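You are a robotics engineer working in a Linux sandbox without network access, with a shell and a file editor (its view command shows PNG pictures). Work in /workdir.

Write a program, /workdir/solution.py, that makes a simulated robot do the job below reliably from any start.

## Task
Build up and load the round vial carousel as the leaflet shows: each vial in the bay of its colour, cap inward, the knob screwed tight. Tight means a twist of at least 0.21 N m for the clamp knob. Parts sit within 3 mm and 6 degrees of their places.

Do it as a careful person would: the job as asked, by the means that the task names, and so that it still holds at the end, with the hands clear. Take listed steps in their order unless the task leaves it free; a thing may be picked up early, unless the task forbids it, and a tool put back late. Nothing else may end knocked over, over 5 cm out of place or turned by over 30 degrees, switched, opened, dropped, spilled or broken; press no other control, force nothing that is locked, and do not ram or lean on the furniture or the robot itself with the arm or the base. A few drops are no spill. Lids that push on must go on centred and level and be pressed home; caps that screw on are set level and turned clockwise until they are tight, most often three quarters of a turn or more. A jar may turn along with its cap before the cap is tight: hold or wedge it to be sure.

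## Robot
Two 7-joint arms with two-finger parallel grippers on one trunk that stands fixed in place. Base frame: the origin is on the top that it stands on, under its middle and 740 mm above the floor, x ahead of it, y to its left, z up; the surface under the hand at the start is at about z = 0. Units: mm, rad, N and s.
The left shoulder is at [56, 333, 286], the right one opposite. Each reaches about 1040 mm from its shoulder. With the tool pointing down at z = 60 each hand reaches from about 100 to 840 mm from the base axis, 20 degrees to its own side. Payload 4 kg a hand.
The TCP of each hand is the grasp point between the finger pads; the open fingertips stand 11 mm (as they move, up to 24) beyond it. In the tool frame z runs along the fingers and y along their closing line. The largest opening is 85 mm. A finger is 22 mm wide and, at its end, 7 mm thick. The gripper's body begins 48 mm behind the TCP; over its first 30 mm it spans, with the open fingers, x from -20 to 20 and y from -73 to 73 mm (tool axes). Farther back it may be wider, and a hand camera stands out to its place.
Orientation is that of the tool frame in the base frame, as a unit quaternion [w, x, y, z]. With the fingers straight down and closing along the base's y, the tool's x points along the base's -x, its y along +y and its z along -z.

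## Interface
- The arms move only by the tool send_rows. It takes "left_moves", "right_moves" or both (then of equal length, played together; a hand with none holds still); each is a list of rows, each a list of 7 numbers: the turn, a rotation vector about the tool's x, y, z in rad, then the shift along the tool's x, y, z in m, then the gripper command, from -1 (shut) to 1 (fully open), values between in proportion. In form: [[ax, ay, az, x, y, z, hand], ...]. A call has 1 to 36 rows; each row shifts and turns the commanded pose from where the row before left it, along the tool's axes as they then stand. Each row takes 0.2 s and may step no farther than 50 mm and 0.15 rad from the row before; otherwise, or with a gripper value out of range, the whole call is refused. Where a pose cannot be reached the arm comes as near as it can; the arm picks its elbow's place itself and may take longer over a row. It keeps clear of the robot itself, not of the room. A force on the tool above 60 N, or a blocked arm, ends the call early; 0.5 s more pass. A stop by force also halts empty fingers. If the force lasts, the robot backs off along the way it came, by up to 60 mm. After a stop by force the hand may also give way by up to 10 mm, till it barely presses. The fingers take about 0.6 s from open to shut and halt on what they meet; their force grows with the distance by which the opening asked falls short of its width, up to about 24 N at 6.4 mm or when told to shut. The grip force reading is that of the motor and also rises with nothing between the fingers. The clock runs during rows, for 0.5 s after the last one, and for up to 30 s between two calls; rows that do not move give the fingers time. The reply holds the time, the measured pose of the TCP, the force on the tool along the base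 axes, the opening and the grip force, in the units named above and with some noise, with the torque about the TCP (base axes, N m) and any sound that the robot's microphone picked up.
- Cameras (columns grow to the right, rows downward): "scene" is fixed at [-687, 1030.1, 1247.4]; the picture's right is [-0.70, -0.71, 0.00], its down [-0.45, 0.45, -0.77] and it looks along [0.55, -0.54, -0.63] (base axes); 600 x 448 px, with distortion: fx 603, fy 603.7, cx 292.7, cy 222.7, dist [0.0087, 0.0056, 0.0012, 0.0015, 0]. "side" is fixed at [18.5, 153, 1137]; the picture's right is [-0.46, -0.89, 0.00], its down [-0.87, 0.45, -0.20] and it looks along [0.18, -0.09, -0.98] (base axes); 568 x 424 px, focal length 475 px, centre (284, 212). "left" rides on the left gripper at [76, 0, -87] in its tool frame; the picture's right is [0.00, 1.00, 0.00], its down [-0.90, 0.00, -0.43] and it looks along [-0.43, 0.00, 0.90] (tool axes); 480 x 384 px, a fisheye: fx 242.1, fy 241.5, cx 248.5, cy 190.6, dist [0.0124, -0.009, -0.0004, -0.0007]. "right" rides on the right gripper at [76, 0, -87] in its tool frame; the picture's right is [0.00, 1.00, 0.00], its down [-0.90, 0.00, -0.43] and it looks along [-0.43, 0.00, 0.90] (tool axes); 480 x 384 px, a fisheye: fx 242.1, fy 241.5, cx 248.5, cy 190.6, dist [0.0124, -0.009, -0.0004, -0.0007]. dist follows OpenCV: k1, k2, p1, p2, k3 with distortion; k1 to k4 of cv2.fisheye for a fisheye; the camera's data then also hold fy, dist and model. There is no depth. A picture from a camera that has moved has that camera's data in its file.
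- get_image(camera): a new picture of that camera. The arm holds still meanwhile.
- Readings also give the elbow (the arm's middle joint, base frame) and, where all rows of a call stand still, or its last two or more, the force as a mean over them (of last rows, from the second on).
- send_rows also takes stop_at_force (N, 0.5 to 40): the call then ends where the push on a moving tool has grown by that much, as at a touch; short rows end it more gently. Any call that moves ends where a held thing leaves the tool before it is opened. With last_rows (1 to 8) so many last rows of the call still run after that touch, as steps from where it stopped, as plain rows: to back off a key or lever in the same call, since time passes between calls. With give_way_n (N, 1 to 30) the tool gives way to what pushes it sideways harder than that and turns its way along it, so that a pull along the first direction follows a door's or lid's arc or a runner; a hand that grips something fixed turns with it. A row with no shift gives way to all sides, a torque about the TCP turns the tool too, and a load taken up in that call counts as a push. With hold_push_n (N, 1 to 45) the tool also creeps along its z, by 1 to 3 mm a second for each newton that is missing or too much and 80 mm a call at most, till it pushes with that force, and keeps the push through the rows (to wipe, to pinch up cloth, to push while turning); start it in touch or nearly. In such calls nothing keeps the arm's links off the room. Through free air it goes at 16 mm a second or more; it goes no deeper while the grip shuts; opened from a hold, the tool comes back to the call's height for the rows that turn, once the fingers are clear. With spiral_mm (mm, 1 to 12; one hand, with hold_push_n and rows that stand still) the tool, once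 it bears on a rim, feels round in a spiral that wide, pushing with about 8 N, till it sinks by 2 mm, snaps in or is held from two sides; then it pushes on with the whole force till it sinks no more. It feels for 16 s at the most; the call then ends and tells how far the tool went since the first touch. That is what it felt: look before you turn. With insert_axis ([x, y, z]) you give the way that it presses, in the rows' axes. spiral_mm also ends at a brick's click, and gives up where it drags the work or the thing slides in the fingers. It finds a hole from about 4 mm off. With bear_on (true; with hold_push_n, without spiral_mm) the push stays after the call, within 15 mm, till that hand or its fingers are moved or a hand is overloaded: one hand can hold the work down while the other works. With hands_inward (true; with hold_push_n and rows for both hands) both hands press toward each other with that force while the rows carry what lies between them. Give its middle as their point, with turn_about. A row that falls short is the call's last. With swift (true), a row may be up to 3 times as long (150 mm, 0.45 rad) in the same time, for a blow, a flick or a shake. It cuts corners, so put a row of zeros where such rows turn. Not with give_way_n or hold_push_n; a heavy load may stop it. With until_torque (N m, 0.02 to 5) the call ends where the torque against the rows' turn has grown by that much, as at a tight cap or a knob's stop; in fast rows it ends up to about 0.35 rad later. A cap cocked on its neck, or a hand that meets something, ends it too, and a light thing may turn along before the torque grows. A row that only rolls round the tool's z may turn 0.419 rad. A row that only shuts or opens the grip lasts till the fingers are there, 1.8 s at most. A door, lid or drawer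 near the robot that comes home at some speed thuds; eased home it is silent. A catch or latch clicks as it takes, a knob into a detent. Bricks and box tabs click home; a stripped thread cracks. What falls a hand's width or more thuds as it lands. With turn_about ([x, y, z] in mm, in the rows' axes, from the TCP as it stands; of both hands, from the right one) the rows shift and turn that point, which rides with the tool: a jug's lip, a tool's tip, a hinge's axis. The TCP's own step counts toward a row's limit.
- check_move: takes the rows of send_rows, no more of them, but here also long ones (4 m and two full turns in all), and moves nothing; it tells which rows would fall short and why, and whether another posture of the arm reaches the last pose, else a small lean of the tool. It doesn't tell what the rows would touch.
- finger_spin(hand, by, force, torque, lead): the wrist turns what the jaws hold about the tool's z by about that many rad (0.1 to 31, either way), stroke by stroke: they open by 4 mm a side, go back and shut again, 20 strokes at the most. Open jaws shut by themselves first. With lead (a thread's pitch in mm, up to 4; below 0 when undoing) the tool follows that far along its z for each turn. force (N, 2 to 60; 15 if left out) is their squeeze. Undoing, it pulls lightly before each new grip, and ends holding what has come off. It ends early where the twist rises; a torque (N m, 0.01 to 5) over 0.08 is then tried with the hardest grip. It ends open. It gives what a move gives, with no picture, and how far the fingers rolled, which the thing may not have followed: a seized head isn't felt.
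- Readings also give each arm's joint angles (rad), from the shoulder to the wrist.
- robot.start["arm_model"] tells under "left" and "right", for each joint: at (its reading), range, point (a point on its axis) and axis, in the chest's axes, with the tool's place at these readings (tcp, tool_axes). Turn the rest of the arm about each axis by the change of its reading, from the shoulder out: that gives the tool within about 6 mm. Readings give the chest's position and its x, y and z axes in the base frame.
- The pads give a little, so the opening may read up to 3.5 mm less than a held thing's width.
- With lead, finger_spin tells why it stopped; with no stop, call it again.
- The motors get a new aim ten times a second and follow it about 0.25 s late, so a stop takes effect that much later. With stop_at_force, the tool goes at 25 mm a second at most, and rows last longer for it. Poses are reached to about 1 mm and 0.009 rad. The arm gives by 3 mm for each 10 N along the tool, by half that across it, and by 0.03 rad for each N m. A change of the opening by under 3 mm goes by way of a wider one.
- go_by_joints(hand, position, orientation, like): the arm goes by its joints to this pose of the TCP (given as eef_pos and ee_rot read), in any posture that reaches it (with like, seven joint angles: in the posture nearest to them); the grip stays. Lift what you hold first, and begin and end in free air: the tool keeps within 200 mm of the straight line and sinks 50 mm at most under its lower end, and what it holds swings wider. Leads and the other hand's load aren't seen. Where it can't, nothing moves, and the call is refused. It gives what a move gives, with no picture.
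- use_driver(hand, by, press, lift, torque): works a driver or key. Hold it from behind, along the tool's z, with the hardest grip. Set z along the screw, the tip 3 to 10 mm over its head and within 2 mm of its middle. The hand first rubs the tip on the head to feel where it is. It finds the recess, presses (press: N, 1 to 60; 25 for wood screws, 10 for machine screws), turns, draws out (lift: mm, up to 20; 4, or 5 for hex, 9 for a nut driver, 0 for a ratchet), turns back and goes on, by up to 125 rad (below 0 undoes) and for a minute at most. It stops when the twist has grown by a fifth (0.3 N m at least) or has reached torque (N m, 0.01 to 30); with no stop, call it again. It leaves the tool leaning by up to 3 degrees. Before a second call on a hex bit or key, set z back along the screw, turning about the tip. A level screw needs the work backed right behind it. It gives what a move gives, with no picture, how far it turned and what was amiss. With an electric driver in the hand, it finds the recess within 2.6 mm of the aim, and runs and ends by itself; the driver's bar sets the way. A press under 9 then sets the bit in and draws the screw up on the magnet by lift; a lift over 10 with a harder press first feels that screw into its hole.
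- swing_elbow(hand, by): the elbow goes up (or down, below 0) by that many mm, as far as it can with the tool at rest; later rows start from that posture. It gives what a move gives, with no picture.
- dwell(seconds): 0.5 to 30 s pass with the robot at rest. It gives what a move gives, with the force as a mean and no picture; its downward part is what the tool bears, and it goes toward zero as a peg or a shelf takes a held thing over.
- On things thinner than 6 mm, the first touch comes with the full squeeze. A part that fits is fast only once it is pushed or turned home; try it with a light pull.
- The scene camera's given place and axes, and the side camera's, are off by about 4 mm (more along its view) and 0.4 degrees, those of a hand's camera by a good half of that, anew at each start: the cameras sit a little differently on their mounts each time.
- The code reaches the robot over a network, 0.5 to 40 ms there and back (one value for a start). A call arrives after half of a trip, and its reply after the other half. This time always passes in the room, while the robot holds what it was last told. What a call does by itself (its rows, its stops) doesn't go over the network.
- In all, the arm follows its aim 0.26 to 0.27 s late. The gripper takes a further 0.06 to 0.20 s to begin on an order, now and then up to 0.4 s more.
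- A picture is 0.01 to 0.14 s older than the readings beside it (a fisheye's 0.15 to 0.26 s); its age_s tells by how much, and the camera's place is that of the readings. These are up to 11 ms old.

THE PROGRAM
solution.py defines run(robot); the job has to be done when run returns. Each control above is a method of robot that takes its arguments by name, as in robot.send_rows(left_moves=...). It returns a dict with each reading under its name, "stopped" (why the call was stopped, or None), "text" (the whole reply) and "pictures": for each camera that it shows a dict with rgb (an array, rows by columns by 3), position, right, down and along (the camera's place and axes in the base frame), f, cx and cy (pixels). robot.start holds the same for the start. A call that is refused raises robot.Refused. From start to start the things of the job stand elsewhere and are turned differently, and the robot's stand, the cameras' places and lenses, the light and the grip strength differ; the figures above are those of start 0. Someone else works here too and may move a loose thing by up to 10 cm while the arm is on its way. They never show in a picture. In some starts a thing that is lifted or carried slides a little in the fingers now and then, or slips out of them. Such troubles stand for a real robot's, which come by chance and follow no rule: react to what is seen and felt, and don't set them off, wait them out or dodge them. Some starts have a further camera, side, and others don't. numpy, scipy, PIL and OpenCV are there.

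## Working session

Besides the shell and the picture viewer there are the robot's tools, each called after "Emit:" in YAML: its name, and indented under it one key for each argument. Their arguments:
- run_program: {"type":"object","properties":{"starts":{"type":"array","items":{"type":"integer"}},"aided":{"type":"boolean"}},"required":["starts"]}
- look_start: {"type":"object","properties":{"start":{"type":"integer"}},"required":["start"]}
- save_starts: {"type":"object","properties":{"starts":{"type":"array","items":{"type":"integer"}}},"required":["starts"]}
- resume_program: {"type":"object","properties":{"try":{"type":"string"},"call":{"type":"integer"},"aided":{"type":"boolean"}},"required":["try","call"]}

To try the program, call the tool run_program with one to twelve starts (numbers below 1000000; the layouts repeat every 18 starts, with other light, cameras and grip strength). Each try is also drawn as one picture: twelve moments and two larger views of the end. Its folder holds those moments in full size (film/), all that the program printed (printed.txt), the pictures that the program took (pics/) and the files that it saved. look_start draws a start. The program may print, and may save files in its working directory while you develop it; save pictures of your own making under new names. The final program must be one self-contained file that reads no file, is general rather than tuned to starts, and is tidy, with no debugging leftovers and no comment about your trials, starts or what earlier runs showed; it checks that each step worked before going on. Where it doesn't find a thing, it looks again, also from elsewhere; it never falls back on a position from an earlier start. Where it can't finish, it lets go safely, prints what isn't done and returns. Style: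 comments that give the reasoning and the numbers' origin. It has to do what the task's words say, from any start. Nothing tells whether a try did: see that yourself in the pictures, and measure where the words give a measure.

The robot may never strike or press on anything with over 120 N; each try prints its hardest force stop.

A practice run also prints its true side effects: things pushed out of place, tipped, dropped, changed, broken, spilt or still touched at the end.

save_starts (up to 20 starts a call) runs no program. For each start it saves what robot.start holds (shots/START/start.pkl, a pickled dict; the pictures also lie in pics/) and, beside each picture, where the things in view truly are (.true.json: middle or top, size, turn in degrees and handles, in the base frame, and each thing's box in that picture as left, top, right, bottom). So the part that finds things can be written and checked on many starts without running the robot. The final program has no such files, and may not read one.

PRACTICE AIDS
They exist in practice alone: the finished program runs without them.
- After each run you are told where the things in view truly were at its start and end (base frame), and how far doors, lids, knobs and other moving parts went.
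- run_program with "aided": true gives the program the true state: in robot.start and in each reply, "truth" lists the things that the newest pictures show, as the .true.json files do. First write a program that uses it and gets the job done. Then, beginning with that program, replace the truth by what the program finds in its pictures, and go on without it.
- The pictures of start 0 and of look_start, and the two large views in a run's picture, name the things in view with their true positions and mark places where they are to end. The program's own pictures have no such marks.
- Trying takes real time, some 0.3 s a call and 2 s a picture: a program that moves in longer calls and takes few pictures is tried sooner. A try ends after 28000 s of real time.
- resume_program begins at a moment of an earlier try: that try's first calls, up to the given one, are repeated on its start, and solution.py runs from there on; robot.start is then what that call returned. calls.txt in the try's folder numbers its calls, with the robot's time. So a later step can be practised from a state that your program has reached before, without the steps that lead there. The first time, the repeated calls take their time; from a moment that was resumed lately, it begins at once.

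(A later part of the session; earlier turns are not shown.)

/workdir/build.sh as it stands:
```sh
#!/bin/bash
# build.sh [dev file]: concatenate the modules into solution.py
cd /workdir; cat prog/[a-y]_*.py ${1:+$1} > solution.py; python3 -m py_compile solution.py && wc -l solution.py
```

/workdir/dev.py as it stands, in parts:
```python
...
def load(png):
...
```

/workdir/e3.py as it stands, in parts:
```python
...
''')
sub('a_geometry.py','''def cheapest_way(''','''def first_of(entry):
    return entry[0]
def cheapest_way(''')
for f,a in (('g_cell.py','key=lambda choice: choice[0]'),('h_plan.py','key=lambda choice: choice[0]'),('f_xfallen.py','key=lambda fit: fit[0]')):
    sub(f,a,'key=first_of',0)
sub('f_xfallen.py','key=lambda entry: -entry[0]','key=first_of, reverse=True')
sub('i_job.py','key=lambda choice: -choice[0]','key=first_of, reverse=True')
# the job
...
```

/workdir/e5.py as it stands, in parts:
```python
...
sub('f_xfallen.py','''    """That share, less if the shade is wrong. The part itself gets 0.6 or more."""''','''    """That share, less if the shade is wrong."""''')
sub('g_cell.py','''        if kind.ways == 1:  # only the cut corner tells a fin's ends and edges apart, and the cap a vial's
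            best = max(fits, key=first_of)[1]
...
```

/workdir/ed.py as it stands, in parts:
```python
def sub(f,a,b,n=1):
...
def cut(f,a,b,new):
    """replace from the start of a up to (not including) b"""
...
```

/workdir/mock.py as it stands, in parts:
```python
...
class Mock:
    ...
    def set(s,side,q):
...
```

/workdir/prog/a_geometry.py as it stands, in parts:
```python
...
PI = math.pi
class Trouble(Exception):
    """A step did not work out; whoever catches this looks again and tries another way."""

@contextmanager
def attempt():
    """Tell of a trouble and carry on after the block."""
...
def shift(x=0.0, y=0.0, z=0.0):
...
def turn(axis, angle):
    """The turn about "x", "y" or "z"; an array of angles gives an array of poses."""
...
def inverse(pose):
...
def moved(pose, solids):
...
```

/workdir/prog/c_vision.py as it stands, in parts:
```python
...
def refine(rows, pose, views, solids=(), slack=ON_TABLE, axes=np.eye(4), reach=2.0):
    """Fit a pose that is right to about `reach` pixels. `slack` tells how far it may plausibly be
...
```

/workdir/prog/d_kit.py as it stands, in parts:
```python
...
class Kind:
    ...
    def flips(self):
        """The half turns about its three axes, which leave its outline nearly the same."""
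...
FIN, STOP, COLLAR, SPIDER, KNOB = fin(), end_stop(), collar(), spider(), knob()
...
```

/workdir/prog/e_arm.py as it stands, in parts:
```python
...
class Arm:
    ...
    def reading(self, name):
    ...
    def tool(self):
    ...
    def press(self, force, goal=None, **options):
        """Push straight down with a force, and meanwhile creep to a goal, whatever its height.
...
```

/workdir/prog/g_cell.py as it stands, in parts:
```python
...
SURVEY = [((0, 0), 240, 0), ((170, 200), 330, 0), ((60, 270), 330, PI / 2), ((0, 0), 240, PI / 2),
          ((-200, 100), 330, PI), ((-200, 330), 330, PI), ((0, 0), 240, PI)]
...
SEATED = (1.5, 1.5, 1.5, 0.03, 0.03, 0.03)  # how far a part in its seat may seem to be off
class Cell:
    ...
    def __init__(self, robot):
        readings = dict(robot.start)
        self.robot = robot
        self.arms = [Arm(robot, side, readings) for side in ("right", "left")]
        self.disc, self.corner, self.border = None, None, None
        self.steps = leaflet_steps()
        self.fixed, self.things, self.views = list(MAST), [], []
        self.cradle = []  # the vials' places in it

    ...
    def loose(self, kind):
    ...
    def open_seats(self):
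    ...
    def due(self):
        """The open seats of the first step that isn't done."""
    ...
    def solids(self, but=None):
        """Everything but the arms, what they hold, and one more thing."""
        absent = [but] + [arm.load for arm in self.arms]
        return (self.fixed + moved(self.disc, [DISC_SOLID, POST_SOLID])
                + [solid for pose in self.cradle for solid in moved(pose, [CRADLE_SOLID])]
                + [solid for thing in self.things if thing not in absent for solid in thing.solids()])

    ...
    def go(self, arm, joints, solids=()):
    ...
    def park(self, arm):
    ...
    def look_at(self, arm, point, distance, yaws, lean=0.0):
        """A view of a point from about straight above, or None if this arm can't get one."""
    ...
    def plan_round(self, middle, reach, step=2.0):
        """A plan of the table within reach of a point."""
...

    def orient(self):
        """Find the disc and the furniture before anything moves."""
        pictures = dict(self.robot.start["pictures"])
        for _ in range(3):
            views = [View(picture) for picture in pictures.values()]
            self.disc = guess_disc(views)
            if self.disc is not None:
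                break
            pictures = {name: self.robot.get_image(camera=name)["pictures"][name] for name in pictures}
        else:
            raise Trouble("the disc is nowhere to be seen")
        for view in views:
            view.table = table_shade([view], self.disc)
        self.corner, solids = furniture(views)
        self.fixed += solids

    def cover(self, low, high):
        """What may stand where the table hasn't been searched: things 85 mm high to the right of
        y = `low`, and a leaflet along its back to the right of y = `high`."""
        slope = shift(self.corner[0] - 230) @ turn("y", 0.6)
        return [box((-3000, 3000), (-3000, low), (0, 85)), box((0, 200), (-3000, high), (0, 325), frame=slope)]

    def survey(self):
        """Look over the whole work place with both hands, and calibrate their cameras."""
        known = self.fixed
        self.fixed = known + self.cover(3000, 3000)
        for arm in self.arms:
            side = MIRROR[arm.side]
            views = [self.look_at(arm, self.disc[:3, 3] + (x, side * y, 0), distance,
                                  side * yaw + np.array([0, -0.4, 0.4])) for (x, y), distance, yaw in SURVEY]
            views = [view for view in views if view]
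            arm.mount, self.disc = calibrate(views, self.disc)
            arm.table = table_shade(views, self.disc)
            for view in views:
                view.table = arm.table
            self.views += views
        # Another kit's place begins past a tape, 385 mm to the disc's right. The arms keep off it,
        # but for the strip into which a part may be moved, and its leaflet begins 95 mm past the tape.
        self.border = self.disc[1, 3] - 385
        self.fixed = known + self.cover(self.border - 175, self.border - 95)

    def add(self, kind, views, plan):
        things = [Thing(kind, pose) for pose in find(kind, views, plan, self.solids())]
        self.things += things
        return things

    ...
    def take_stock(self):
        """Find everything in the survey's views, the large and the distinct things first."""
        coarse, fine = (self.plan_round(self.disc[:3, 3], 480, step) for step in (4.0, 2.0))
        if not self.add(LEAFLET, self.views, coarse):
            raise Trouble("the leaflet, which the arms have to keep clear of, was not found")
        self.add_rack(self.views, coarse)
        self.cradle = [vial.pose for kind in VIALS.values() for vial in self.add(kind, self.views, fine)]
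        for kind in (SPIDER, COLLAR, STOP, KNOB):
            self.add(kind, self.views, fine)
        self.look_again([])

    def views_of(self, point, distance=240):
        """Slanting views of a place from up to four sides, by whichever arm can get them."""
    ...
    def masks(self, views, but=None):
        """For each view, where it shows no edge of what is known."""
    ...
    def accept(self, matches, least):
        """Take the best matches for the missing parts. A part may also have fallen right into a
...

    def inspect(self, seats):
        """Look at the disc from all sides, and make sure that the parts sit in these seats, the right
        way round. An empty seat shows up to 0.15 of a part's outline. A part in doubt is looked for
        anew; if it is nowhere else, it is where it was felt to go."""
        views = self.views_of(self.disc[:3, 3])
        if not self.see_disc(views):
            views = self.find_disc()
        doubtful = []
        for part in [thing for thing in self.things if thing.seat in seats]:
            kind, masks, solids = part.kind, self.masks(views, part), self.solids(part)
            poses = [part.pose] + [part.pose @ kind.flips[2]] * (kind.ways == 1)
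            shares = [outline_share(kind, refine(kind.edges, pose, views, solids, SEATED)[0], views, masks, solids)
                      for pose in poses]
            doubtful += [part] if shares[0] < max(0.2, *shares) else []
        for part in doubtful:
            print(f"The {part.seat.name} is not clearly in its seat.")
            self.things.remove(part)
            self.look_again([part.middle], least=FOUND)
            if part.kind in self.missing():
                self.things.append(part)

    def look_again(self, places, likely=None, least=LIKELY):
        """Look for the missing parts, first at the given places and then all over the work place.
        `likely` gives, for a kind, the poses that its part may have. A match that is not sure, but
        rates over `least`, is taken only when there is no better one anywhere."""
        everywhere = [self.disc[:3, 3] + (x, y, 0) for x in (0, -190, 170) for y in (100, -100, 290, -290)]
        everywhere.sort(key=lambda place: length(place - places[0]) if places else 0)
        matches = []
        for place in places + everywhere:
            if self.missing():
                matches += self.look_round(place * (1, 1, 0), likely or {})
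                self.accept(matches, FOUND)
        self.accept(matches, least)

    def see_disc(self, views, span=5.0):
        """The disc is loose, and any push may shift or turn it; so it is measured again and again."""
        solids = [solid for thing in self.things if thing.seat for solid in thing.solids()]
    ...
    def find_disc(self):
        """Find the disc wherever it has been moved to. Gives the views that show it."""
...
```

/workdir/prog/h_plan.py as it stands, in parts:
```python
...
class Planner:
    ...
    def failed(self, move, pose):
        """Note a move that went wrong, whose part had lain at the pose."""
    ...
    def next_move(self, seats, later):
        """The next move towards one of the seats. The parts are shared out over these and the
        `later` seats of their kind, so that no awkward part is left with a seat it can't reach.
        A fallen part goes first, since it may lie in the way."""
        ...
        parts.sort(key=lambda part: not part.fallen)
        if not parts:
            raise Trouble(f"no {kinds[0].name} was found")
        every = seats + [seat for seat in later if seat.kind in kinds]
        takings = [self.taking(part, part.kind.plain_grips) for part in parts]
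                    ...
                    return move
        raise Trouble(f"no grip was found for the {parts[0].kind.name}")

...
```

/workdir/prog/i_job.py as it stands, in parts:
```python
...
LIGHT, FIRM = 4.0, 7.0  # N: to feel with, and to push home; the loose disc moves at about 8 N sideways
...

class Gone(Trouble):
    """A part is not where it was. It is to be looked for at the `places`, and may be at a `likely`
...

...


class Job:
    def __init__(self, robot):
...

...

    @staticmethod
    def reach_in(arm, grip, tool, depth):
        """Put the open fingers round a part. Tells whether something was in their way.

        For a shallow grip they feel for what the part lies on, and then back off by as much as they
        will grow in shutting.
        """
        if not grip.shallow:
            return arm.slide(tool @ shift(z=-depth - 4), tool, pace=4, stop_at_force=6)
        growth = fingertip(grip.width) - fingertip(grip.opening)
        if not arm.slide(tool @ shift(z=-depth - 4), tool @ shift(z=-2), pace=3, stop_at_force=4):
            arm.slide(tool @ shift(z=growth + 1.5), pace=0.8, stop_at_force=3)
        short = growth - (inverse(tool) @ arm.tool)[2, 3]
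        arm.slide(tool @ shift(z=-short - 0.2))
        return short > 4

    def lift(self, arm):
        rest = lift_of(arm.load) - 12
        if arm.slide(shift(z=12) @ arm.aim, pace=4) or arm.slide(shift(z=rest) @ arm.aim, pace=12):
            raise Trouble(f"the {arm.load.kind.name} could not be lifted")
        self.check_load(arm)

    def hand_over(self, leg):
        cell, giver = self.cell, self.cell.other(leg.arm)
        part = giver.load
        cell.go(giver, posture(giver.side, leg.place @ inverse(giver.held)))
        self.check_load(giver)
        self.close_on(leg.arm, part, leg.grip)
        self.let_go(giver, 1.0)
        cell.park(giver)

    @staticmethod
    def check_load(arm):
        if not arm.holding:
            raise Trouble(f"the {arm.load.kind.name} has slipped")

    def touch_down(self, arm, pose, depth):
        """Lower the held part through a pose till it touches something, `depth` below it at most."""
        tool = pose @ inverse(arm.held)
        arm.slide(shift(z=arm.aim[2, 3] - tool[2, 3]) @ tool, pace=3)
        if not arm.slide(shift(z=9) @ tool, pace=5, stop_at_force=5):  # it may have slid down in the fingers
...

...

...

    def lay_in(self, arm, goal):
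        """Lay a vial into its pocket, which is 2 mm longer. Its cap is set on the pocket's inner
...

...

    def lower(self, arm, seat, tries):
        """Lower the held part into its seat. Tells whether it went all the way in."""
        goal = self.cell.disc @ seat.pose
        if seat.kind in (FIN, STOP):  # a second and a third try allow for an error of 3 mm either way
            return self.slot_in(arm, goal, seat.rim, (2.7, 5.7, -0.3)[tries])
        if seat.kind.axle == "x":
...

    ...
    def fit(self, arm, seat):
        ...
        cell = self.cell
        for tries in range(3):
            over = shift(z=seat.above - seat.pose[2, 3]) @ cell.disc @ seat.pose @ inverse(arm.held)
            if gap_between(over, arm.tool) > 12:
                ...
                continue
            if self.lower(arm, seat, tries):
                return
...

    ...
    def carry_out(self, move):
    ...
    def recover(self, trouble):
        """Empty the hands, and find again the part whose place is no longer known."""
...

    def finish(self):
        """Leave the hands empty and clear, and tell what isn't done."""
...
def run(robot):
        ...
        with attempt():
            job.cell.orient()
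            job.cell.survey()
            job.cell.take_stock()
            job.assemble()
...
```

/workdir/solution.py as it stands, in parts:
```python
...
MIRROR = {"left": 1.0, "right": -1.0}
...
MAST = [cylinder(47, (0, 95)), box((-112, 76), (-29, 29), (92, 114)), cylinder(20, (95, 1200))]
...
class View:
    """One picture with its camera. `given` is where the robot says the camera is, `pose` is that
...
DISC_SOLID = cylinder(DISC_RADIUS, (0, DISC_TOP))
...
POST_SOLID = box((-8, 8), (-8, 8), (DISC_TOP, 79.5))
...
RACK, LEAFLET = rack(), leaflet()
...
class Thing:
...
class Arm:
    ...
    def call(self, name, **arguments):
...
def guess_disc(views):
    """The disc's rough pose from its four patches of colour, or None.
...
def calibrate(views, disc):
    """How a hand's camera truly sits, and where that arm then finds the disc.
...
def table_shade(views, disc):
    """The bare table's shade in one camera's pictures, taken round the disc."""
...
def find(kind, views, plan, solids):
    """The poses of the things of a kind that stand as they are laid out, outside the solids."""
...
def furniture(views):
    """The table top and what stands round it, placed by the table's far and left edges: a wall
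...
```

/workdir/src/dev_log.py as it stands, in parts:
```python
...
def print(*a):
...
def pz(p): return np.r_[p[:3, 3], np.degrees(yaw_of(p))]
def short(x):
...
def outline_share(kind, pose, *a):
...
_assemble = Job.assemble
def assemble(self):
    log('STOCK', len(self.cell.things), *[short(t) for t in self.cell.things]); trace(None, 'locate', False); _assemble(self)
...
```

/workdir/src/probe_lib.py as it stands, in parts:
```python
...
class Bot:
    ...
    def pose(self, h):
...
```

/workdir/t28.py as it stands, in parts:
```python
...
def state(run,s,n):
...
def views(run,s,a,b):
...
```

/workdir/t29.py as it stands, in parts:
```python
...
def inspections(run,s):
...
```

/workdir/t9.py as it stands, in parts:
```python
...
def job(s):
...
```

```bash
cd /workdir && export OMP_NUM_THREADS=1 OPENBLAS_NUM_THREADS=1 && cat > t37.py <<'E'
from t29 import *
OPTS=[((1.5,1.5,1.5,0.03,0.03,0.03),2.0),((1.5,1.5,1.5,0.08,0.08,0.03),4.0),((1.0,1.0,1.0,0.08,0.08,0.03),3.0)]
def leaned(kind,pose,V,S,M):
    best=0
    for lean in (0,0.07,-0.07):
        p=refine(kind.edges,pose@turn('x',lean),V,S,OPTS[0][0])[0]
        best=max(best,outline_share(kind,p,V,M,S))
    return best
def one(args):
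    run,s,a,b=args; c=state(run,s,a); V=views(run,s,a+1,b); c.see_disc(V); out=f'{s} #{a} {len(V)} views\n'
    fins=sum(c.steps[:2],[])
    if any(t.seat and t.kind is not FIN for t in c.things): return ''
    for seat in fins:
        part=next((t for t in c.things if t.seat is seat),None); P=c.disc@seat.pose
        M=c.masks(V,part); S=c.solids(part); out+='' if part else '!'
        for sl,re in OPTS[:2]:
            out+='/'.join(f'{outline_share(FIN,refine(FIN.edges,q,V,S,sl,reach=re)[0],V,M,S):.2f}' for q in (P,P@turn('z',PI)))+' '
        out+='/'.join(f'{leaned(FIN,q,V,S,M):.2f}' for q in (P,P@turn('z',PI)))+' | '
    return out+'\n'
if __name__=='__main__':
    run=int(sys.argv[1]); J=[j for s in sys.argv[2:] for j in inspections(run,int(s))[:2]]
    for r in Pool(2).imap(one,J): print(r,flush=True,end='')
E
time python3 t37.py 21 8 14 22 5
```

```text
8 #190 4 views
0.61/0.37 0.61/0.35 0.61/0.37 | 0.56/0.43 0.32/0.27 0.56/0.43 | 0.70/0.47 0.70/0.42 0.70/0.47 | 0.62/0.37 0.62/0.35 0.62/0.37 | !0.06/0.10 0.11/0.13 0.08/0.10 | !0.07/0.08 0.14/0.14 0.08/0.09 | !0.12/0.18 0.13/0.14 0.12/0.18 | !0.04/0.04 0.07/0.05 0.05/0.07 | 
8 #324 4 views
0.65/0.40 0.65/0.30 0.65/0.40 | 0.62/0.43 0.62/0.39 0.62/0.43 | 0.64/0.42 0.63/0.41 0.64/0.42 | 0.67/0.43 0.66/0.43 0.67/0.43 | 0.58/0.40 0.59/0.32 0.58/0.40 | 0.67/0.54 0.66/0.44 0.67/0.54 | 0.63/0.40 0.64/0.36 0.63/0.40 | 0.32/0.32 0.59/0.37 0.59/0.43 | 
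14 #221 4 views
0.65/0.38 0.65/0.36 0.65/0.39 | 0.30/0.37 0.52/0.40 0.56/0.43 | 0.73/0.50 0.73/0.49 0.73/0.52 | 0.61/0.42 0.61/0.44 0.61/0.42 | !0.06/0.07 0.11/0.10 0.07/0.08 | !0.08/0.08 0.12/0.11 0.08/0.08 | !0.10/0.09 0.10/0.10 0.10/0.10 | !0.05/0.07 0.11/0.06 0.09/0.09 | 
14 #658 4 views
0.62/0.43 0.63/0.43 0.62/0.43 | 0.37/0.36 0.66/0.38 0.66/0.46 | 0.60/0.40 0.60/0.45 0.60/0.40 | 0.66/0.45 0.66/0.45 0.66/0.45 | 0.64/0.41 0.64/0.41 0.64/0.42 | 0.65/0.55 0.65/0.41 0.65/0.55 | 0.62/0.34 0.61/0.25 0.62/0.34 | 0.37/0.33 0.64/0.44 0.65/0.45 | 
22 #162 4 views
0.27/0.28 0.63/0.36 0.63/0.40 | 0.37/0.38 0.60/0.50 0.63/0.48 | 0.73/0.53 0.73/0.52 0.74/0.54 | 0.64/0.43 0.65/0.38 0.64/0.43 | !0.07/0.09 0.08/0.11 0.07/0.11 | !0.07/0.07 0.13/0.12 0.07/0.07 | !0.12/0.17 0.12/0.21 0.12/0.17 | !0.05/0.05 0.06/0.06 0.06/0.07 | 
22 #347 4 views
0.41/0.30 0.64/0.38 0.64/0.41 | 0.59/0.45 0.58/0.39 0.59/0.45 | 0.62/0.41 0.62/0.40 0.62/0.41 | 0.66/0.43 0.66/0.43 0.66/0.43 | 0.65/0.40 0.65/0.36 0.65/0.40 | 0.59/0.34 0.51/0.40 0.59/0.47 | 0.63/0.39 0.63/0.37 0.63/0.39 | 0.57/0.42 0.58/0.45 0.58/0.42 | 
5 #192 4 views
0.62/0.38 0.61/0.40 0.62/0.38 | 0.68/0.46 0.39/0.26 0.68/0.46 | 0.74/0.51 0.74/0.41 0.74/0.51 | 0.60/0.41 0.60/0.31 0.60/0.41 | !0.06/0.06 0.08/0.08 0.06/0.08 | !0.07/0.07 0.13/0.13 0.13/0.13 | !0.14/0.16 0.15/0.17 0.14/0.16 | !0.05/0.04 0.06/0.06 0.05/0.06 | 
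5 #322 4 views
0.53/0.38 0.53/0.32 0.53/0.38 | 0.57/0.36 0.57/0.32 0.57/0.36 | 0.56/0.42 0.57/0.39 0.56/0.42 | 0.60/0.41 0.60/0.37 0.60/0.41 | 0.59/0.37 0.58/0.37 0.59/0.39 | 0.53/0.35 0.53/0.38 0.53/0.37 | 0.46/0.37 0.51/0.35 0.46/0.37 | 0.57/0.38 0.57/0.35 0.58/0.38 | 
real	0m25.136s
user	0m46.893s
sys	0m1.663s
```

```bash
cd /workdir && cat endt.py | head -30; python3 endt.py 21; python3 endt.py 20
```

```text
from lab import *
run=int(sys.argv[1])
for d in sorted(glob.glob(f'/workdir/runs/{run:03d}_start*'),key=lambda d:int(d.split('start')[1])):
    sh=pickle.load(open(d+'/shots.pkl','rb')); T={}
    for x in sh[-4:]:
        t=x['truth']; t=t['things'] if isinstance(t,dict) else t
        for e in t: T[(e['name'],tuple(np.round(np.array(e['centre'])/20)))]=e
    print(d.split('start')[1],'fins',[e.get('tilt') for e in T.values() if 'fin' in e['name']],'stops',[e.get('tilt') for e in T.values() if 'stop' in e['name']],'vials',[e.get('tilt') for e in T.values() if 'vial' in e['name']])
5 fins [5, 5, 0, 4, 0, 5, 5, 5] stops [0, 0, 0, 0] vials [90, 90, 90, 90]
6 fins [0, 0, 0, 5, 5, 5, 5, 5] stops [0, 0, 0, 0] vials [90, 90, 90, 90]
7 fins [4, 5, 0, 0, 3, 0, 4, 5] stops [0, 0, 0, 0] vials [90, 90, 90, 90]
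8 fins [4, 5, 5, 5, 5, 5, 0, 0] stops [0, 0, 0, 0] vials [90, 90, 90, 90]
12 fins [0, 0, 4, 5, 5, 0, 5, 0] stops [0, 0, 0, 0] vials [90, 90, 90, 90]
13 fins [0, 0, 4, 5, 0, 0, 0, 5] stops [0, 0, 0, 0] vials [90, 90, 90, 90]
14 fins [0, 0, 5, 5, 0, 5, 5, 0] stops [0, 0, 0, 0] vials [90, 90, 90, 90]
15 fins [5, 5, 0, 5, 0, 0, 5, 5] stops [0, 0, 0, 0] vials [90, 90, 90, 90]
16 fins [0, 5, 0, 3, 5, 5, 5, 5] stops [0, 0, 0, 0] vials [90, 90, 90, 90]
17 fins [4, 0, 5, 5, 0, 5, 0, 0] stops [0, 0, 0, 0] vials [90, 90, 90, 90]
21 fins [0, 5, 5, 0, 5, 5, 5, 4] stops [0, 0, 0, 0] vials [90, 90, 90, 90]
22 fins [0, 0, 0, 0, 5, 0, 4, 0] stops [0, 0, 0, 0] vials [90, 90, 90, 90]
3 fins [0, 3, 5, 0, 3, 5, 0, 0] stops [0, 0, 0, 0] vials [90, 90, 90, 90]
5 fins [0, 0, 0, 0, 0, 0, 0, 90] stops [0, 0, 0, 0] vials [90, 90, 90, 90]
12 fins [5, 3, 5, 5, 5, 5, 5, 4] stops [0, 0, 0, 0] vials [90, 90, 90, 90]
```

```bash
cd /workdir && cat > e6.py <<'E'
from ed import *
cut('i_job.py','    @staticmethod\n    def scrape','    def lay_in','''    @staticmethod
    def scrape(arm, way, distance):
        """Draw the part over the face that it rests on. Tells whether it dropped or met a wall.
        The arm's joints stick for the first 1 to 3 mm, so it is the measured way that counts."""
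        start = arm.tool[:3, 3]
        for _ in range(math.ceil((distance + 4) / 0.8)):
            arm.press(LIGHT, shift(*0.8 * way) @ arm.aim)
            gone = arm.tool[:3, 3] - start
            if gone[2] < -1.8 or np.dot(arm.reading("ft_force"), way) < -1.3 * LIGHT:
                return True
            if gone @ way > distance:
                break
        return False

    def slot_in(self, arm, goal, rim):
        """Put a fin or an end stop into its slot, corner first.

        The slots leave 0.3 mm a side, less than the arm's scatter. So the part is tipped till one
        corner is 4.5 mm the lower, and that is set down 3.5 mm beside the slot and 2.7 mm short of
        its end. Drawn across, the corner drops in; drawn along, the other one follows.
        A miss tells which way the part has slid in the fingers, and the next try allows for that.
        """
        half = arm.load.kind.solids[0][1][0]
        corner, tip = shift(half), turn("y", 4.5 / (2 * half))
        along = goal[:3, 0]
        across = goal[:3, 1] * np.sign((self.cell.disc[:3, 3] - goal[:3, 3]) @ goal[:3, 1])

        def sunk():
            return rim - (arm.tool @ arm.held @ corner)[2, 3]

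        start = shift(*-3.5 * across - 2.7 * along + (0, 0, rim - goal[2, 3])) @ goal
        self.touch_down(arm, start @ corner @ tip @ inverse(corner), 8)
        if sunk() < -14:  # its rear end is on top of a fin
            arm.held = arm.held @ shift(-2.5)
            return False
        # An early touch tells how far it has slid down in the fingers.
        arm.held = inverse(arm.tool) @ shift(z=min(sunk(), 0)) @ arm.tool @ arm.held
        if sunk() < 3 and not self.scrape(arm, across, 6):  # the corner is past the slot's end
            arm.held = arm.held @ shift(2.5)
            return False
        if sunk() < 7.5:  # the slot is 10 deep
            self.scrape(arm, along, 8)
        pivot = arm.held @ corner
        arm.press(LIGHT, arm.aim @ pivot @ inverse(tip) @ inverse(pivot))
        arm.press(FIRM)
        return (arm.tool @ arm.held)[2, 3] < goal[2, 3] + 2.5

''')
sub('i_job.py','def lower(self, arm, seat, tries):','def lower(self, arm, seat):')
sub('i_job.py','''        if seat.kind in (FIN, STOP):  # a second and a third try allow for an error of 3 mm either way
            return self.slot_in(arm, goal, seat.rim, (2.7, 5.7, -0.3)[tries])''','''        if seat.kind in (FIN, STOP):
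            return self.slot_in(arm, goal, seat.rim)''')
sub('i_job.py','        for tries in range(3):\n            over','        for _ in range(4):\n            over')
sub('i_job.py','self.lower(arm, seat, tries)','self.lower(arm, seat)')
cut('g_cell.py','    def inspect','        for part in doubtful','''    def in_its_seat(self, part, views):
        """Whether the views show a part in its seat, the right way round. An empty seat shows up to
        0.18 of the outline, a full one about 0.6. A fin may lean by 4 degrees in its slot."""
        kind, masks, solids = part.kind, self.masks(views, part), self.solids(part)

        def share(pose):
            leaning = pose @ turn("x", np.array([0, 0.07, -0.07] if kind is FIN else [0]))
            fits = [refine(kind.edges, guess, views, solids, SEATED)[0] for guess in leaning]
            return max(outline_share(kind, fit, views, masks, solids) for fit in fits)

        return share(part.pose) > max(0.22, share(part.pose @ kind.flips[2]) if kind.ways == 1 else 0)

    def inspect(self, seats):
        """Look at the disc from all sides, and make sure that the parts sit in these seats. A part in
        doubt is looked for anew; if it is nowhere else, it is where it was felt to go."""
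        views = self.views_of(self.disc[:3, 3])
        if not self.see_disc(views):
            views = self.find_disc()
        doubtful = [part for part in self.things if part.seat in seats and not self.in_its_seat(part, views)]
''')
E
python3 e6.py && sed -n '/def in_its_seat/,/def look_again/p' prog/g_cell.py && ./build.sh src/dev_log.py && cat prog/f_table.py
```

```text
    def in_its_seat(self, part, views):
        """Whether the views show a part in its seat, the right way round. An empty seat shows up to
        0.18 of the outline, a full one about 0.6. A fin may lean by 4 degrees in its slot."""
        kind, masks, solids = part.kind, self.masks(views, part), self.solids(part)

        def share(pose):
            leaning = pose @ turn("x", np.array([0, 0.07, -0.07] if kind is FIN else [0]))
            fits = [refine(kind.edges, guess, views, solids, SEATED)[0] for guess in leaning]
            return max(outline_share(kind, fit, views, masks, solids) for fit in fits)

        return share(part.pose) > max(0.22, share(part.pose @ kind.flips[2]) if kind.ways == 1 else 0)

    def inspect(self, seats):
        """Look at the disc from all sides, and make sure that the parts sit in these seats. A part in
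        doubt is looked for anew; if it is nowhere else, it is where it was felt to go."""
        views = self.views_of(self.disc[:3, 3])
        if not self.see_disc(views):
            views = self.find_disc()
        doubtful = [part for part in self.things if part.seat in seats and not self.in_its_seat(part, views)]
        for part in doubtful:
            print(f"The {part.seat.name} is not clearly in its seat.")
            self.things.remove(part)
            self.look_again([part.middle], least=FOUND)
            if part.kind in self.missing():
                self.things.append(part)

    def look_again(self, places, likely=None, least=LIKELY):
2407 solution.py
# ---------------------------------------------------------------------------------------------
# What stands on the table
# ---------------------------------------------------------------------------------------------

class Plan:
    """A level grid over part of the table, for looking at pictures from straight above."""

    def __init__(self, x, y, step):
        self.corner, self.step = np.array([x[0], y[0]], float), step
        self.xy = np.stack(np.meshgrid(np.arange(*x, step), np.arange(*y, step), indexing="ij"), -1)

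    def at(self, z):
        return np.dstack([self.xy, np.full(self.xy.shape[:2], z)])

    def place(self, index):
        return self.corner + self.step * np.array(np.unravel_index(index, self.xy.shape[:2]))


def guess_disc(views):
    """The disc's rough pose from its four patches of colour, or None.

    Each bay is 60 mm square, 91 mm from the middle and about 80 % colour. The vials and the
    leaflet's drawings have the same colours but are much smaller.
    """
    plan = Plan((0, 750), (-700, 900), 3.0)
    top, patches = plan.at(DISC_TOP), []
    tints = np.array([view.shade(top)[..., :2] * view.sees(top)[..., None] for view in views])
    for tint in COLOURS.values():  # the nearest two colours are 0.42 apart
        match = np.clip((0.32 - length(tints - tint).min(0)) / 0.12, 0, 1)
        patches.append(cv2.blur(match.astype(np.float32), (19, 19)))
    best, pose = 1.0, None  # more than one whole bay has to be seen
    for yaw in np.arange(0, 2 * PI, PI / 45):
        offsets = [91 / plan.step * (turn("z", yaw) @ bay)[:2, 0] for bay in BAYS.values()]
        score = sum(cv2.warpAffine(patch, np.float32([[1, 0, -y], [0, 1, -x]]), patch.shape[::-1])
                    for patch, (x, y) in zip(patches, offsets))
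        if score.max() > best:
            best, pose = score.max(), flat(*plan.place(score.argmax()), yaw)
    return pose


def calibrate(views, disc):
    """How a hand's camera truly sits, and where that arm then finds the disc.

    A wrong mount shifts the disc differently in each view as the hand turns, so views from
    several sides tell the two apart. The mount is known to about 2.5 mm and 0.005 rad.
    """
    found = []
    for view in views:
        pose, _ = search(DISC_EDGES, disc, [view], 14, 1.5, np.arange(-3, 4) * 0.012)
        pose, share, count = refine(DISC_STRIPS, pose, [view], slack=(3, 3, 3, 0, 0, 0.1))
        if share > 0.6 and count > 60:
            found.append((view, visible(DISC_STRIPS, pose, view), pose))
    if len(found) < 2:
        raise Trouble("the disc is in too few pictures")
    matches = [match(rows, pose, view, 1.25) for view, rows, pose in found]
    scale = np.array([2.5, 2.5, 2.5, 0.005, 0.005, 0.005, 3.0, 3.0, 0.02])

    def unpack(change):
        values = change * scale
        return twist(values[:6]), shift(*values[6:8]) @ disc @ turn("z", values[8])

    def misfits(change):
        mount, pose = unpack(change)
        for view in views:
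            view.pose = view.given @ mount
        return np.concatenate([misfit(m, pose, view) for m, (view, _, _) in zip(matches, found)]
                              + [0.8 * change[:6], 0.1 * change[6:]])

    change = least_squares(misfits, np.zeros(9), loss="soft_l1", f_scale=0.3).x
    misfits(change)
    matches = [match(rows, unpack(change)[1], view, 1.25) for view, rows, _ in found]
    change = least_squares(misfits, change, loss="cauchy", f_scale=0.4).x
    misfits(change)
    return unpack(change)


def table_shade(views, disc):
    """The bare table's shade in one camera's pictures, taken round the disc."""
    ring = carry(disc, np.array([(*p, 0) for r in (165, 190, 230) for p in circle(r, 90)]))
    solids = moved(disc, [DISC_SOLID])
    shades = np.vstack([sample(v.shades, v.project(ring))[v.sees(ring, solids)] for v in views])
    blue = shades[length(shades[:, :2] - TABLE_BLUE) < 0.09]
    return np.median(blue, 0) if len(blue) else np.r_[TABLE_BLUE, 4.9]


def bare(views, places):
    """At which places some view shows the table itself, be it in shadow."""
    found = np.zeros(places.shape[:-1], bool)
    for view in views:
        shade = view.shade(places)
        found |= view.sees(places) & (length(shade[..., :2]) < 0.05) & (np.abs(shade[..., 2] + 0.15) < 0.55)
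    return found


def propose(kind, views, plan, count, solids):
    """The most likely poses, outside the solids, of a thing that stands as it is laid out.

    All views are laid over the plan at the height of its top face. Edges that truly lie at that
    height fall on the same place from every view, and all others smear. The face's outline and
    its shade are then tried at every place and turn.
    """
    level = kind.patch[0][2]
    top = plan.at(kind.base + level)
    layers, total = 0.0, 0.003  # this much worth is a view from about 700 mm
    for view in views:
        seen = cv2.erode(view.sees(top[::4, ::4], margin=3).astype(np.float32), None)
        worth = (view.worth(top) * cv2.resize(seen, top.shape[1::-1]))[..., None]
        edges = edge_field(sample(view.image, view.project(top)), 0.6)[..., :2]
        layers, total = layers + worth * np.dstack([edges, view.shade(top)]), total + worth
    layers = layers / total
    layers = np.dstack([layers[..., :2], kind.likeness(layers[..., 2:])]).astype(np.float32)

    outline = kind.edges[(np.abs(kind.edges[:, 2] - level) < 2.5) & (np.abs(kind.edges[:, 5]) < 0.6)]
    reach = length(outline[:, :2]).max()
    half, sector = int(reach / plan.step) + 2, 2 * PI / kind.ways
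    yaws = np.linspace(0, sector, math.ceil(sector * reach / 1.5 / plan.step), endpoint=False)
    best, best_yaw = np.zeros(top.shape[:2], np.float32), np.zeros(top.shape[:2])
    for yaw in yaws:
        rows, patch = placed(turn("z", yaw), outline), carry(turn("z", yaw), np.array(kind.patch, float))
        angle = 2 * np.arctan2(rows[:, 4], -rows[:, 3])
        terms = ((rows, np.cos(angle)), (rows, np.sin(angle)), (patch, 0.6))
        score = 0.0
        for k, (places, weights) in enumerate(terms):
            kernel = np.zeros((2 * half + 1, 2 * half + 1), np.float32)
            np.add.at(kernel, tuple(np.round(places[:, :2].T / plan.step).astype(int) + half), weights)
            score = score + cv2.filter2D(layers[..., k], -1, kernel / len(places), borderType=0)
        best_yaw[score > best] = yaw
        best = np.maximum(best, score)
    poses = []
    while len(poses) < count and best.max() > 0.4:
        peak = best.argmax()
        pose = flat(*plan.place(peak), best_yaw.flat[peak], kind.base)
        best[length(plan.xy - plan.place(peak)) < 22] = 0
        if not solids or distance_to(solids, pose[:3, 3] + (0, 0, 5)) > 0:
            poses.append(pose)
    return poses


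def locate(kind, pose, views, span, swing, solids=(), slack=ON_TABLE, axes=np.eye(4)):
    """Fit a thing that is within `span` mm and `swing` rad of the pose. Gives its pose, and a
    rating: about 0.6 for the thing itself, and under 0.35 for anything else."""
    upright = pose[2, 2] > 0.95
    marks = np.array(kind.patch, float) if upright else kind.core

    def worths():
        places = carry(pose, marks)
        return np.array([view.worth(places) * view.sees(places, solids) for view in views]) + 1e-9

    worth = worths().mean(1)
    views = [views[k] for k in np.argsort(-worth)[:4] if worth[k] > 0.02 * worth.max()]
    step = max(1.0, span / 8)
    steps = round(swing * length(kind.edges[:, :2]).max() / step / 1.5)
    yaws = np.linspace(-swing, swing, 2 * steps + 1) if steps else [0.0]
    pose, strength = search(kind.edges, pose, views, span, step, yaws, solids, axes)
    pose, share, _ = refine(kind.edges, pose, views, solids, slack, axes)
    shades = [view.shade(carry(pose, marks)) for view in views]
    shade = np.average(shades, (0, 1), worths()[..., None] * np.ones(3))
    return pose, (strength + share) / 2 * kind.likeness(shade, upright)


SURE = 0.38  # the least rating that counts as found


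def find(kind, views, plan, solids):
    """The poses of the things of a kind that stand as they are laid out, outside the solids."""
    fits = [locate(kind, pose @ turn("z", flip), views, 2 * plan.step + 2, 0.2 / plan.step, solids)
            for pose in propose(kind, views, plan, kind.count + 3, solids)
            for flip in ((0, PI) if kind.ways == 1 else (0,))]
    poses = []
    for pose, rating in sorted(fits, key=lambda fit: -fit[1]):
        if rating > SURE and all(apart(pose, other) > 15 for other in poses):
            poses.append(pose)
    return poses[:kind.count]


def furniture(views):
    """The table top and what stands round it, placed by the table's far and left edges: a wall
    runs along the far one, and lockers 330 mm deep stand 100 mm from the left one."""
    plan = Plan((-100, 1100), (-700, 1200), 5.0)
    top = cv2.morphologyEx(bare(views, plan.at(0)).astype(np.uint8), cv2.MORPH_OPEN, np.ones((3, 3)))
    far = plan.xy[top.sum(1) > 15, 0, 0].max(initial=0)
    left = plan.xy[0, top.sum(0) > 15, 1].max(initial=0)
    every = (-3000, 3000)
    return (far, left), [box(every, every, (-100, 0)), box((far + 3, 3000), every, (0, 3000)),
                         box((far - 325, 3000), (left + 85, 3000), (0, 3000))]
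```

```bash
cd /workdir && cat > e7.py <<'E'
from ed import *
# Gone moves up, so that the planner can raise it
s=open('prog/i_job.py').read(); i=s.index('class Gone'); j=s.index('class Job'); gone=s[i:j]
open('prog/i_job.py','w').write(s[:i]+s[j:])
sub('a_geometry.py','@contextmanager\ndef attempt',gone+'@contextmanager\ndef attempt')
sub('h_plan.py','''        if not parts:
            raise Trouble(f"no {kinds[0].name} was found")
''','')
sub('h_plan.py','''        raise Trouble(f"no grip was found for the {parts[0].kind.name}")''','''        self.spoilt.clear()  # after a fresh look, the grips that were given up get another chance
        raise Gone("seems to lie where no hand can take it", parts[0], [parts[0].middle], [parts[0].pose])''')
cut('i_job.py','    def assemble','    def finish','''    def advance(self, seats):
        """Make the next move towards one of the seats, and get over whatever goes wrong in it."""
        move = pose = None
        try:
            move = self.planner.next_move(seats, [seat for seat in self.cell.open_seats() if seat not in seats])
            pose = move.part.pose
            self.carry_out(move)
        except Trouble as trouble:
            print(f"Trouble: {trouble}")
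            if move:
                self.planner.failed(move, pose)
            self.recover(trouble)

    def assemble(self):
        """Do the leaflet's steps in their order, and inspect each before the next."""
        cell, in_vain = self.cell, 0
        while cell.due():
            seats, left = cell.due(), len(cell.open_seats())
            if in_vain > 11:
                raise Trouble(f"the {seats[0].name} could not be put in its place")
            if any(cell.loose(seat.kind) for seat in seats):
                self.advance(seats)
            elif not cell.look_again([]):
                raise Trouble(f"no {seats[0].kind.name} was found")
            if not set(seats) & set(cell.open_seats()):
                cell.inspect(next(step for step in cell.steps if seats[0] in step))
            in_vain = in_vain + 1 if len(cell.open_seats()) >= left else 0

''')
sub('i_job.py','''            job.cell.orient()
            job.cell.survey()
''','''            job.cell.get_bearings()
''')
cut('g_cell.py','    def orient','    def cover','''    def orient(self, pictures):
        """Find the disc and the furniture in pictures from afar."""
        views = [View(picture) for picture in pictures.values()]
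        self.disc = guess_disc(views)
        if self.disc is None:
            raise Trouble("the disc is nowhere to be seen")
        for view in views:
            view.table = table_shade([view], self.disc)
        self.corner, solids = furniture(views)
        self.fixed, self.views = MAST + solids, []

''')
cut('g_cell.py','    def survey','    def add(','''    def survey(self, aside):
        """Look over the whole work place with both hands, turned by `aside`; calibrate their
        cameras, and find the leaflet, which they have to keep clear of."""
        known = self.fixed
        self.fixed = known + self.cover(3000, 3000)
        for arm in self.arms:
            side = MIRROR[arm.side]
            views = [self.look_at(arm, self.disc[:3, 3] + (x, side * y, 0), distance,
                                  side * yaw + aside + np.array([0, -0.4, 0.4])) for (x, y), distance, yaw in SURVEY]
            views = [view for view in views if view]
            arm.mount, self.disc = calibrate(views, self.disc)
            arm.table = table_shade(views, self.disc)
            for view in views:
                view.table = arm.table
            self.views += views
        # Another kit's place begins past a tape, 385 mm to the disc's right. The arms keep off it,
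        # but for the strip into which a part may be moved, and its leaflet begins 95 mm past the tape.
        self.border = self.disc[1, 3] - 385
        known = known + self.cover(self.border - 175, self.border - 95)
        leaflets = find(LEAFLET, self.views, self.plan_round(self.disc[:3, 3], 480, 4.0),
                        known + moved(self.disc, [DISC_SOLID, POST_SOLID]))
        if not leaflets:
            raise Trouble("the leaflet was not found")
        self.fixed, self.things = known, [Thing(LEAFLET, leaflets[0])]

    def get_bearings(self):
        """Make out the work place. If that fails, begin again with the arms out of the fixed
        cameras' way, and with the hands looking from other sides."""
        pictures = self.start_pictures
        for aside in (0, 0.3, -0.3):
            with attempt():
                self.orient(pictures)
                self.survey(aside)
                return
            for arm in self.arms:
                self.park(arm)
            pictures = {name: self.arms[0].call("get_image", camera=name)["pictures"][name] for name in pictures}
        raise Trouble("the work place could not be made out")

''')
sub('g_cell.py','''        if not self.add(LEAFLET, self.views, coarse):
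            raise Trouble("the leaflet, which the arms have to keep clear of, was not found")
''','')
sub('g_cell.py','        self.robot = robot\n','        self.start_pictures = readings["pictures"]\n')
sub('g_cell.py','''        return (self.fixed + moved(self.disc, [DISC_SOLID, POST_SOLID])
''','''        return (self.fixed + ([] if self.disc is None else moved(self.disc, [DISC_SOLID, POST_SOLID]))
''')
sub('g_cell.py','''        rates over `least`, is taken only when there is no better one anywhere."""''','''        rates over `least`, is taken only when there is no better one anywhere.
        Tells whether anything was found."""''')
sub('g_cell.py','''        matches = []
        for place in places + everywhere:''','''        matches, known = [], len(self.things)
        for place in places + everywhere:''')
sub('g_cell.py','''        self.accept(matches, least)

    def see_disc''','''        self.accept(matches, least)
        return len(self.things) > known

    def see_disc''')
E
python3 e7.py && ./build.sh src/dev_log.py && grep -n "self.robot\|cell.robot" solution.py && python3 -m pyflakes solution.py 2>/dev/null | head; cat mock.py | head -60; cat t9.py | head -40
```

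```text
2427 solution.py
833:        self.robot, self.side, self.readings = robot, side, readings
867:            reply = getattr(self.robot, name)(**arguments)
868:        except self.robot.Refused as refusal:
"""Kinematic stand-in for the robot, to catch crashes before a real try."""
import pickle,numpy as np
class Mock:
    class Refused(Exception): pass
    def __init__(s,G,start):
        s.G=G; s.start=pickle.load(open(f'/workdir/shots/{start}/start.pkl','rb')); s.r=dict(s.start); s.t=0
    def set(s,side,q):
        T=s.G['forward'](side,q)[2]; x,y,z,w=s.G['Rotation'].from_matrix(T[:3,:3]).as_quat()
        s.r.update({side+'_eef_pos':T[:3,3].tolist(),side+'_ee_rot':[w,x,y,z],side+'_joint angles':list(q),'stopped':None,'time':s.t})
        return dict(s.r)
    def go_by_joints(s,hand,position,orientation,like):
        s.t+=np.abs(np.array(like)-s.r[hand+'_joint angles']).max()/0.37+1
        print('   go',hand,np.round(position),np.round(like,2))
        return s.set(hand,np.array(like))
    def get_image(s,camera): return dict(s.r)
from lab import *
from multiprocessing import Pool
import io,contextlib
def lean(tool): return math.acos(np.clip(-tool[2,2],-1,1))
def dry(c,J,m):
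    """Play a move on the stand-in; gives remarks."""
    out=''
    def at(arm,tool,keep=None):
        for a in c.arms:
            if a is not keep: a.readings.update(c.robot.set(a.side,a.parked if a is not arm else posture(a.side,tool)))
    def route(arm,tool,tag,extra=[]):
        o=c.other(arm); q=posture(arm.side,tool)
        w=q is not None and arm.route(q,c.solids()+o.solids(o.joints)+extra)
        if w and arm.load:
            W=[arm.joints]+w; P=np.vstack([forward(arm.side,np.linspace(a,b,9))[2][:,:3,3] for a,b in zip(W,W[1:])]); d=(P[-1]-P[0])/length(P[-1]-P[0]); dev=length(np.cross(P-P[0],d)).max()
            if dev>40: return f'<{len(w)} dev{dev:.0f} z{P[:,2].max():.0f}> '
        return f'NOROUTE{tag} ' if not w else ''
    part=m.part; k=part.kind; leg=m.legs[0]; arm=leg.arm; g=leg.grip
    o=c.other(arm); o.readings.update(c.robot.set(o.side,o.parked))
    out+=f"{k.name[:2]}{arm.side[0].upper()}{lean(part.pose@g.pose):.1f}".replace('0.0','')+(f'({m.cost:.1f})' if m.cost>1.2 else '')+' '
    arm.readings[arm.side+'_width']=g.opening
    out+=route(arm,part.pose@g.pose@shift(z=-HOVER),1)
    at(arm,shift(z=lift_of(part))@part.pose@g.pose); arm.load=part; arm.grip=g; arm.held=inverse(g.pose); arm.readings[arm.side+'_width']=g.width
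    for leg in m.legs[1:]:
        out+=f'>>[{leg.place[:3,3].round()} lean {lean(leg.place@g.pose):.1f}/{lean(leg.place@leg.grip.pose):.1f} w{g.width}/{leg.grip.width} sh{int(g.shallow)}] '
        out+=route(arm,leg.place@g.pose,3); at(arm,leg.place@g.pose); part.pose=leg.place
        giver,arm=arm,leg.arm; arm.readings[arm.side+'_width']=leg.grip.opening
        out+=route(arm,leg.place@leg.grip.pose@shift(z=-HOVER),4); at(arm,leg.place@leg.grip.pose,giver)
        giver.load=None; at(giver,leg.place@g.pose@shift(z=-HOVER),arm); giver.readings[giver.side+'_width']=g.opening
        g=leg.grip; arm.load=part; arm.grip=g; arm.held=inverse(g.pose); arm.readings[arm.side+'_width']=g.width
        if not giver.route(giver.parked,c.solids()+arm.solids(arm.joints)): out+='NOROUTE5 '
        giver.readings.update(c.robot.set(giver.side,giver.parked))
    arm.held=arm.held@m.like; goal=c.disc@m.seat.pose if m.seat else m.spot; tool=goal@inverse(arm.held); o=c.other(arm)
    out+=route(arm,shift(z=(m.seat.above if m.seat else CARRY)-goal[2,3])@tool,2)
    if not m.seat: out+=f'>table{pz(goal).round()} w{g.width} '
    if k is KNOB and m.seat:
        at(arm,tool); ax=shift(*arm.tool[:3,3]); sw=[cylinder(85,(40,90),ax),cylinder(115,(65,210),ax)]; B=J.bracing(arm,sw); o.readings[o.side+'_width']=0
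        out+=f'brace{len(B)} '+(f"{(B[0][:2,3]-c.disc[:2,3]).round()} "+route(o,shift(z=45)@B[0],6,sw) if B else '')
    arm.load=None; part.seat=m.seat; part.fallen=False; part.pose=goal; at(arm,tool@shift(z=-HOVER))
    return out
```

```bash
cd /workdir && cat src/dev_log.py > src/dev_retry.py && cat >> src/dev_retry.py <<'E'
_guess, _find, CNT = guess_disc, find, [0, 0]
def guess_disc(views):
    CNT[0] += 1
    return None if CNT[0] == 1 else _guess(views)
def find(kind, *a):
    CNT[1] += kind is LEAFLET
    return [] if kind is LEAFLET and CNT[1] == 1 else _find(kind, *a)
def assemble(self):
    print('STOCK', len(self.cell.things), *[short(t) for t in self.cell.things], pz(self.cell.disc), self.cell.corner)
Job.assemble = assemble
E
./build.sh src/dev_retry.py
```

```text
2437 solution.py
```

Emit:
run_program:
  starts: [3,8]
  aided: true

```text
start 3: the program ran to its end; ended at 226 s after 107 calls; force stops 0; side effects: none; picture: runs/022_start3/film.png
truly, at the start (base frame, mm): bay fin middle [233.0, 406.0, 22.0], turned -90.0 degrees; bay fin middle [267.0, 406.0, 22.0], turned -90.0 degrees; bay fin middle [301.0, 406.0, 22.0], turned -90.0 degrees; bay fin middle [335.0, 406.0, 22.0], turned -90.0 degrees; bay fin middle [369.0, 406.0, 22.0], turned -90.0 degrees; bay fin middle [403.0, 406.0, 22.0], turned -90.0 degrees; bay fin middle [437.0, 406.0, 22.0], turned -90.0 degrees; bay fin middle [471.0, 406.0, 22.0], turned -90.0 degrees; end stop middle [83.0, 63.0, 17.0], turned -48.0 degrees; end stop middle [44.0, 198.0, 17.0], turned 113.0 degrees; end stop middle [617.0, 399.0, 17.0], turned -92.0 degrees; end stop middle [452.0, 311.0, 17.0], turned -119.0 degrees; orange cap vial middle [337.0, -190.0, 27.0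], turned 170.0 degrees; purple cap vial middle [237.0, -172.0, 27.0], turned -10.0 degrees; teal cap vial middle [386.0, -199.0, 27.0], turned 170.0 degrees; pink cap vial middle [286.0, -181.0, 27.0], turned -10.0 degrees
truly, at the end (base frame, mm): bay fin middle [233.0, 406.0, 22.0], turned -90.0 degrees; bay fin middle [267.0, 406.0, 22.0], turned -90.0 degrees; bay fin middle [301.0, 406.0, 22.0], turned -90.0 degrees; bay fin middle [335.0, 406.0, 22.0], turned -90.0 degrees; bay fin middle [369.0, 406.0, 22.0], turned -90.0 degrees; bay fin middle [403.0, 406.0, 22.0], turned -90.0 degrees; bay fin middle [437.0, 406.0, 22.0], turned -90.0 degrees; bay fin middle [471.0, 406.0, 22.0], turned -90.0 degrees; end stop middle [83.0, 63.0, 17.0], turned -48.0 degrees; end stop middle [44.0, 198.0, 17.0], turned 113.0 degrees; end stop middle [617.0, 399.0, 17.0], turned -92.0 degrees; end stop middle [452.0, 311.0, 17.0], turned -119.0 degrees; orange cap vial middle [337.0, -190.0, 27.0], turned 170.0 degrees; purple cap vial middle [237.0, -172.0, 27.0], turned -10.0 degrees; teal cap vial middle [386.0, -199.0, 27.0], turned 170.0 degrees; pink cap vial middle [286.0, -181.0, 27.0], turned -10.0 degrees
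[0] Trouble: the disc is nowhere to be seen
[53] Trouble: the leaflet was not found
[105] STOCK 21 leaflet[532.2 125.    0.   -0.1] rack[351.8 406.4   0.   90. ] fin[471.3 405.7   5.  -90.1] fin[436.8 406.7   5.  -89.4] fin[402.8 406.7   5.  -90. ] fin[369.  406.7   5.  -90.1] fin[334.8 406.5   5.  -90.4] fin[300.6 406.9   5.  -89.8] fin[266.8 406.7   5.  -90.2] fin[233.  406.9   5.  -90. ] purple vial[ 236.  -171.3   12.  -100. ] teal vial[ 388.7 -198.8   12.   -88.9] pink vial[ 285.  -180.3   12.   -99.8] orange vial[ 337.5 -189.9   12.   -95.9] spider[ 482.  -167.8    0.    41.7] collar[ 162.1 -118.4    0.    76.1] end stop[451.1 311.9   0.  151. ] end stop[617.1 399.2   0.  178.4] end stop[ 43.2 198.8   0.   23.4] end stop[82.2 63.8  0.  42.6] knob[ 147.8 -286.5    0.    40.8] [352.2 113.2   0.    0. ] (np.float64(735.0), np.float64(480.0))
[107] Not done: fin at the purple bay, fin at the purple bay, fin at the orange bay, fin at the orange bay, fin at the teal bay, fin at the teal bay, fin at the pink bay, fin at the pink bay, end stop at the purple bay, end stop at the teal bay, end stop at the pink bay, end stop at the orange bay, purple vial, teal vial, pink vial, orange vial, collar, spider, knob.
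calls 107 robot time 226 real 279

start 8: the program ran to its end; ended at 8 s after 3 calls; force stops 0; side effects: none; picture: runs/022_start8/film.png
truly, at the start (base frame, mm): bay fin middle [233.0, 356.0, 22.0], turned -90.0 degrees; bay fin middle [267.0, 356.0, 22.0], turned -90.0 degrees; bay fin middle [301.0, 356.0, 22.0], turned -90.0 degrees; bay fin middle [335.0, 356.0, 22.0], turned -90.0 degrees; bay fin middle [369.0, 356.0, 22.0], turned -90.0 degrees; bay fin middle [403.0, 356.0, 22.0], turned -90.0 degrees; bay fin middle [437.0, 356.0, 22.0], turned -90.0 degrees; bay fin middle [471.0, 356.0, 22.0], turned -90.0 degrees; end stop middle [125.0, 23.0, 17.0], turned 14.0 degrees; end stop middle [273.0, 246.0, 17.0], turned 62.0 degrees; end stop middle [140.0, 216.0, 17.0], turned 78.0 degrees; end stop middle [462.0, 274.0, 17.0], turned -82.0 degrees; orange cap vial middle [333.0, -205.0, 27.0], turned -180.0 degrees; purple cap vial middle [231.0, -206.0, 27.0], turned 1.0 degrees; teal cap vial middle [383.0, -205.0, 27.0], turned -180.0 degrees; pink cap vial middle [281.0, -206.0, 27.0], turned 1.0 degrees
truly, at the end (base frame, mm): bay fin middle [233.0, 356.0, 22.0], turned -90.0 degrees; bay fin middle [267.0, 356.0, 22.0], turned -90.0 degrees; bay fin middle [301.0, 356.0, 22.0], turned -90.0 degrees; bay fin middle [335.0, 356.0, 22.0], turned -90.0 degrees; bay fin middle [369.0, 356.0, 22.0], turned -90.0 degrees; bay fin middle [403.0, 356.0, 22.0], turned -90.0 degrees; bay fin middle [437.0, 356.0, 22.0], turned -90.0 degrees; bay fin middle [471.0, 356.0, 22.0], turned -90.0 degrees; end stop middle [125.0, 23.0, 17.0], turned 14.0 degrees; end stop middle [273.0, 246.0, 17.0], turned 62.0 degrees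; end stop middle [140.0, 216.0, 17.0], turned 78.0 degrees; end stop middle [462.0, 274.0, 17.0], turned -82.0 degrees; orange cap vial middle [333.0, -205.0, 27.0], turned -180.0 degrees; purple cap vial middle [231.0, -206.0, 27.0], turned 1.0 degrees; teal cap vial middle [383.0, -205.0, 27.0], turned -180.0 degrees; pink cap vial middle [281.0, -206.0, 27.0], turned 1.0 degrees
[0] Trouble: the disc is nowhere to be seen
[3] Trouble: the left arm did not arrive: stopped (left hand): the arm was blocked (hand on something outside); the commanded pose is now the measured one
[3] Not done: fin at the purple bay, fin at the purple bay, fin at the orange bay, fin at the orange bay, fin at the teal bay, fin at the teal bay, fin at the pink bay, fin at the pink bay, end stop at the purple bay, end stop at the teal bay, end stop at the pink bay, end stop at the orange bay, purple vial, teal vial, pink vial, orange vial, collar, spider, knob.
calls 3 robot time 8 real 8
```

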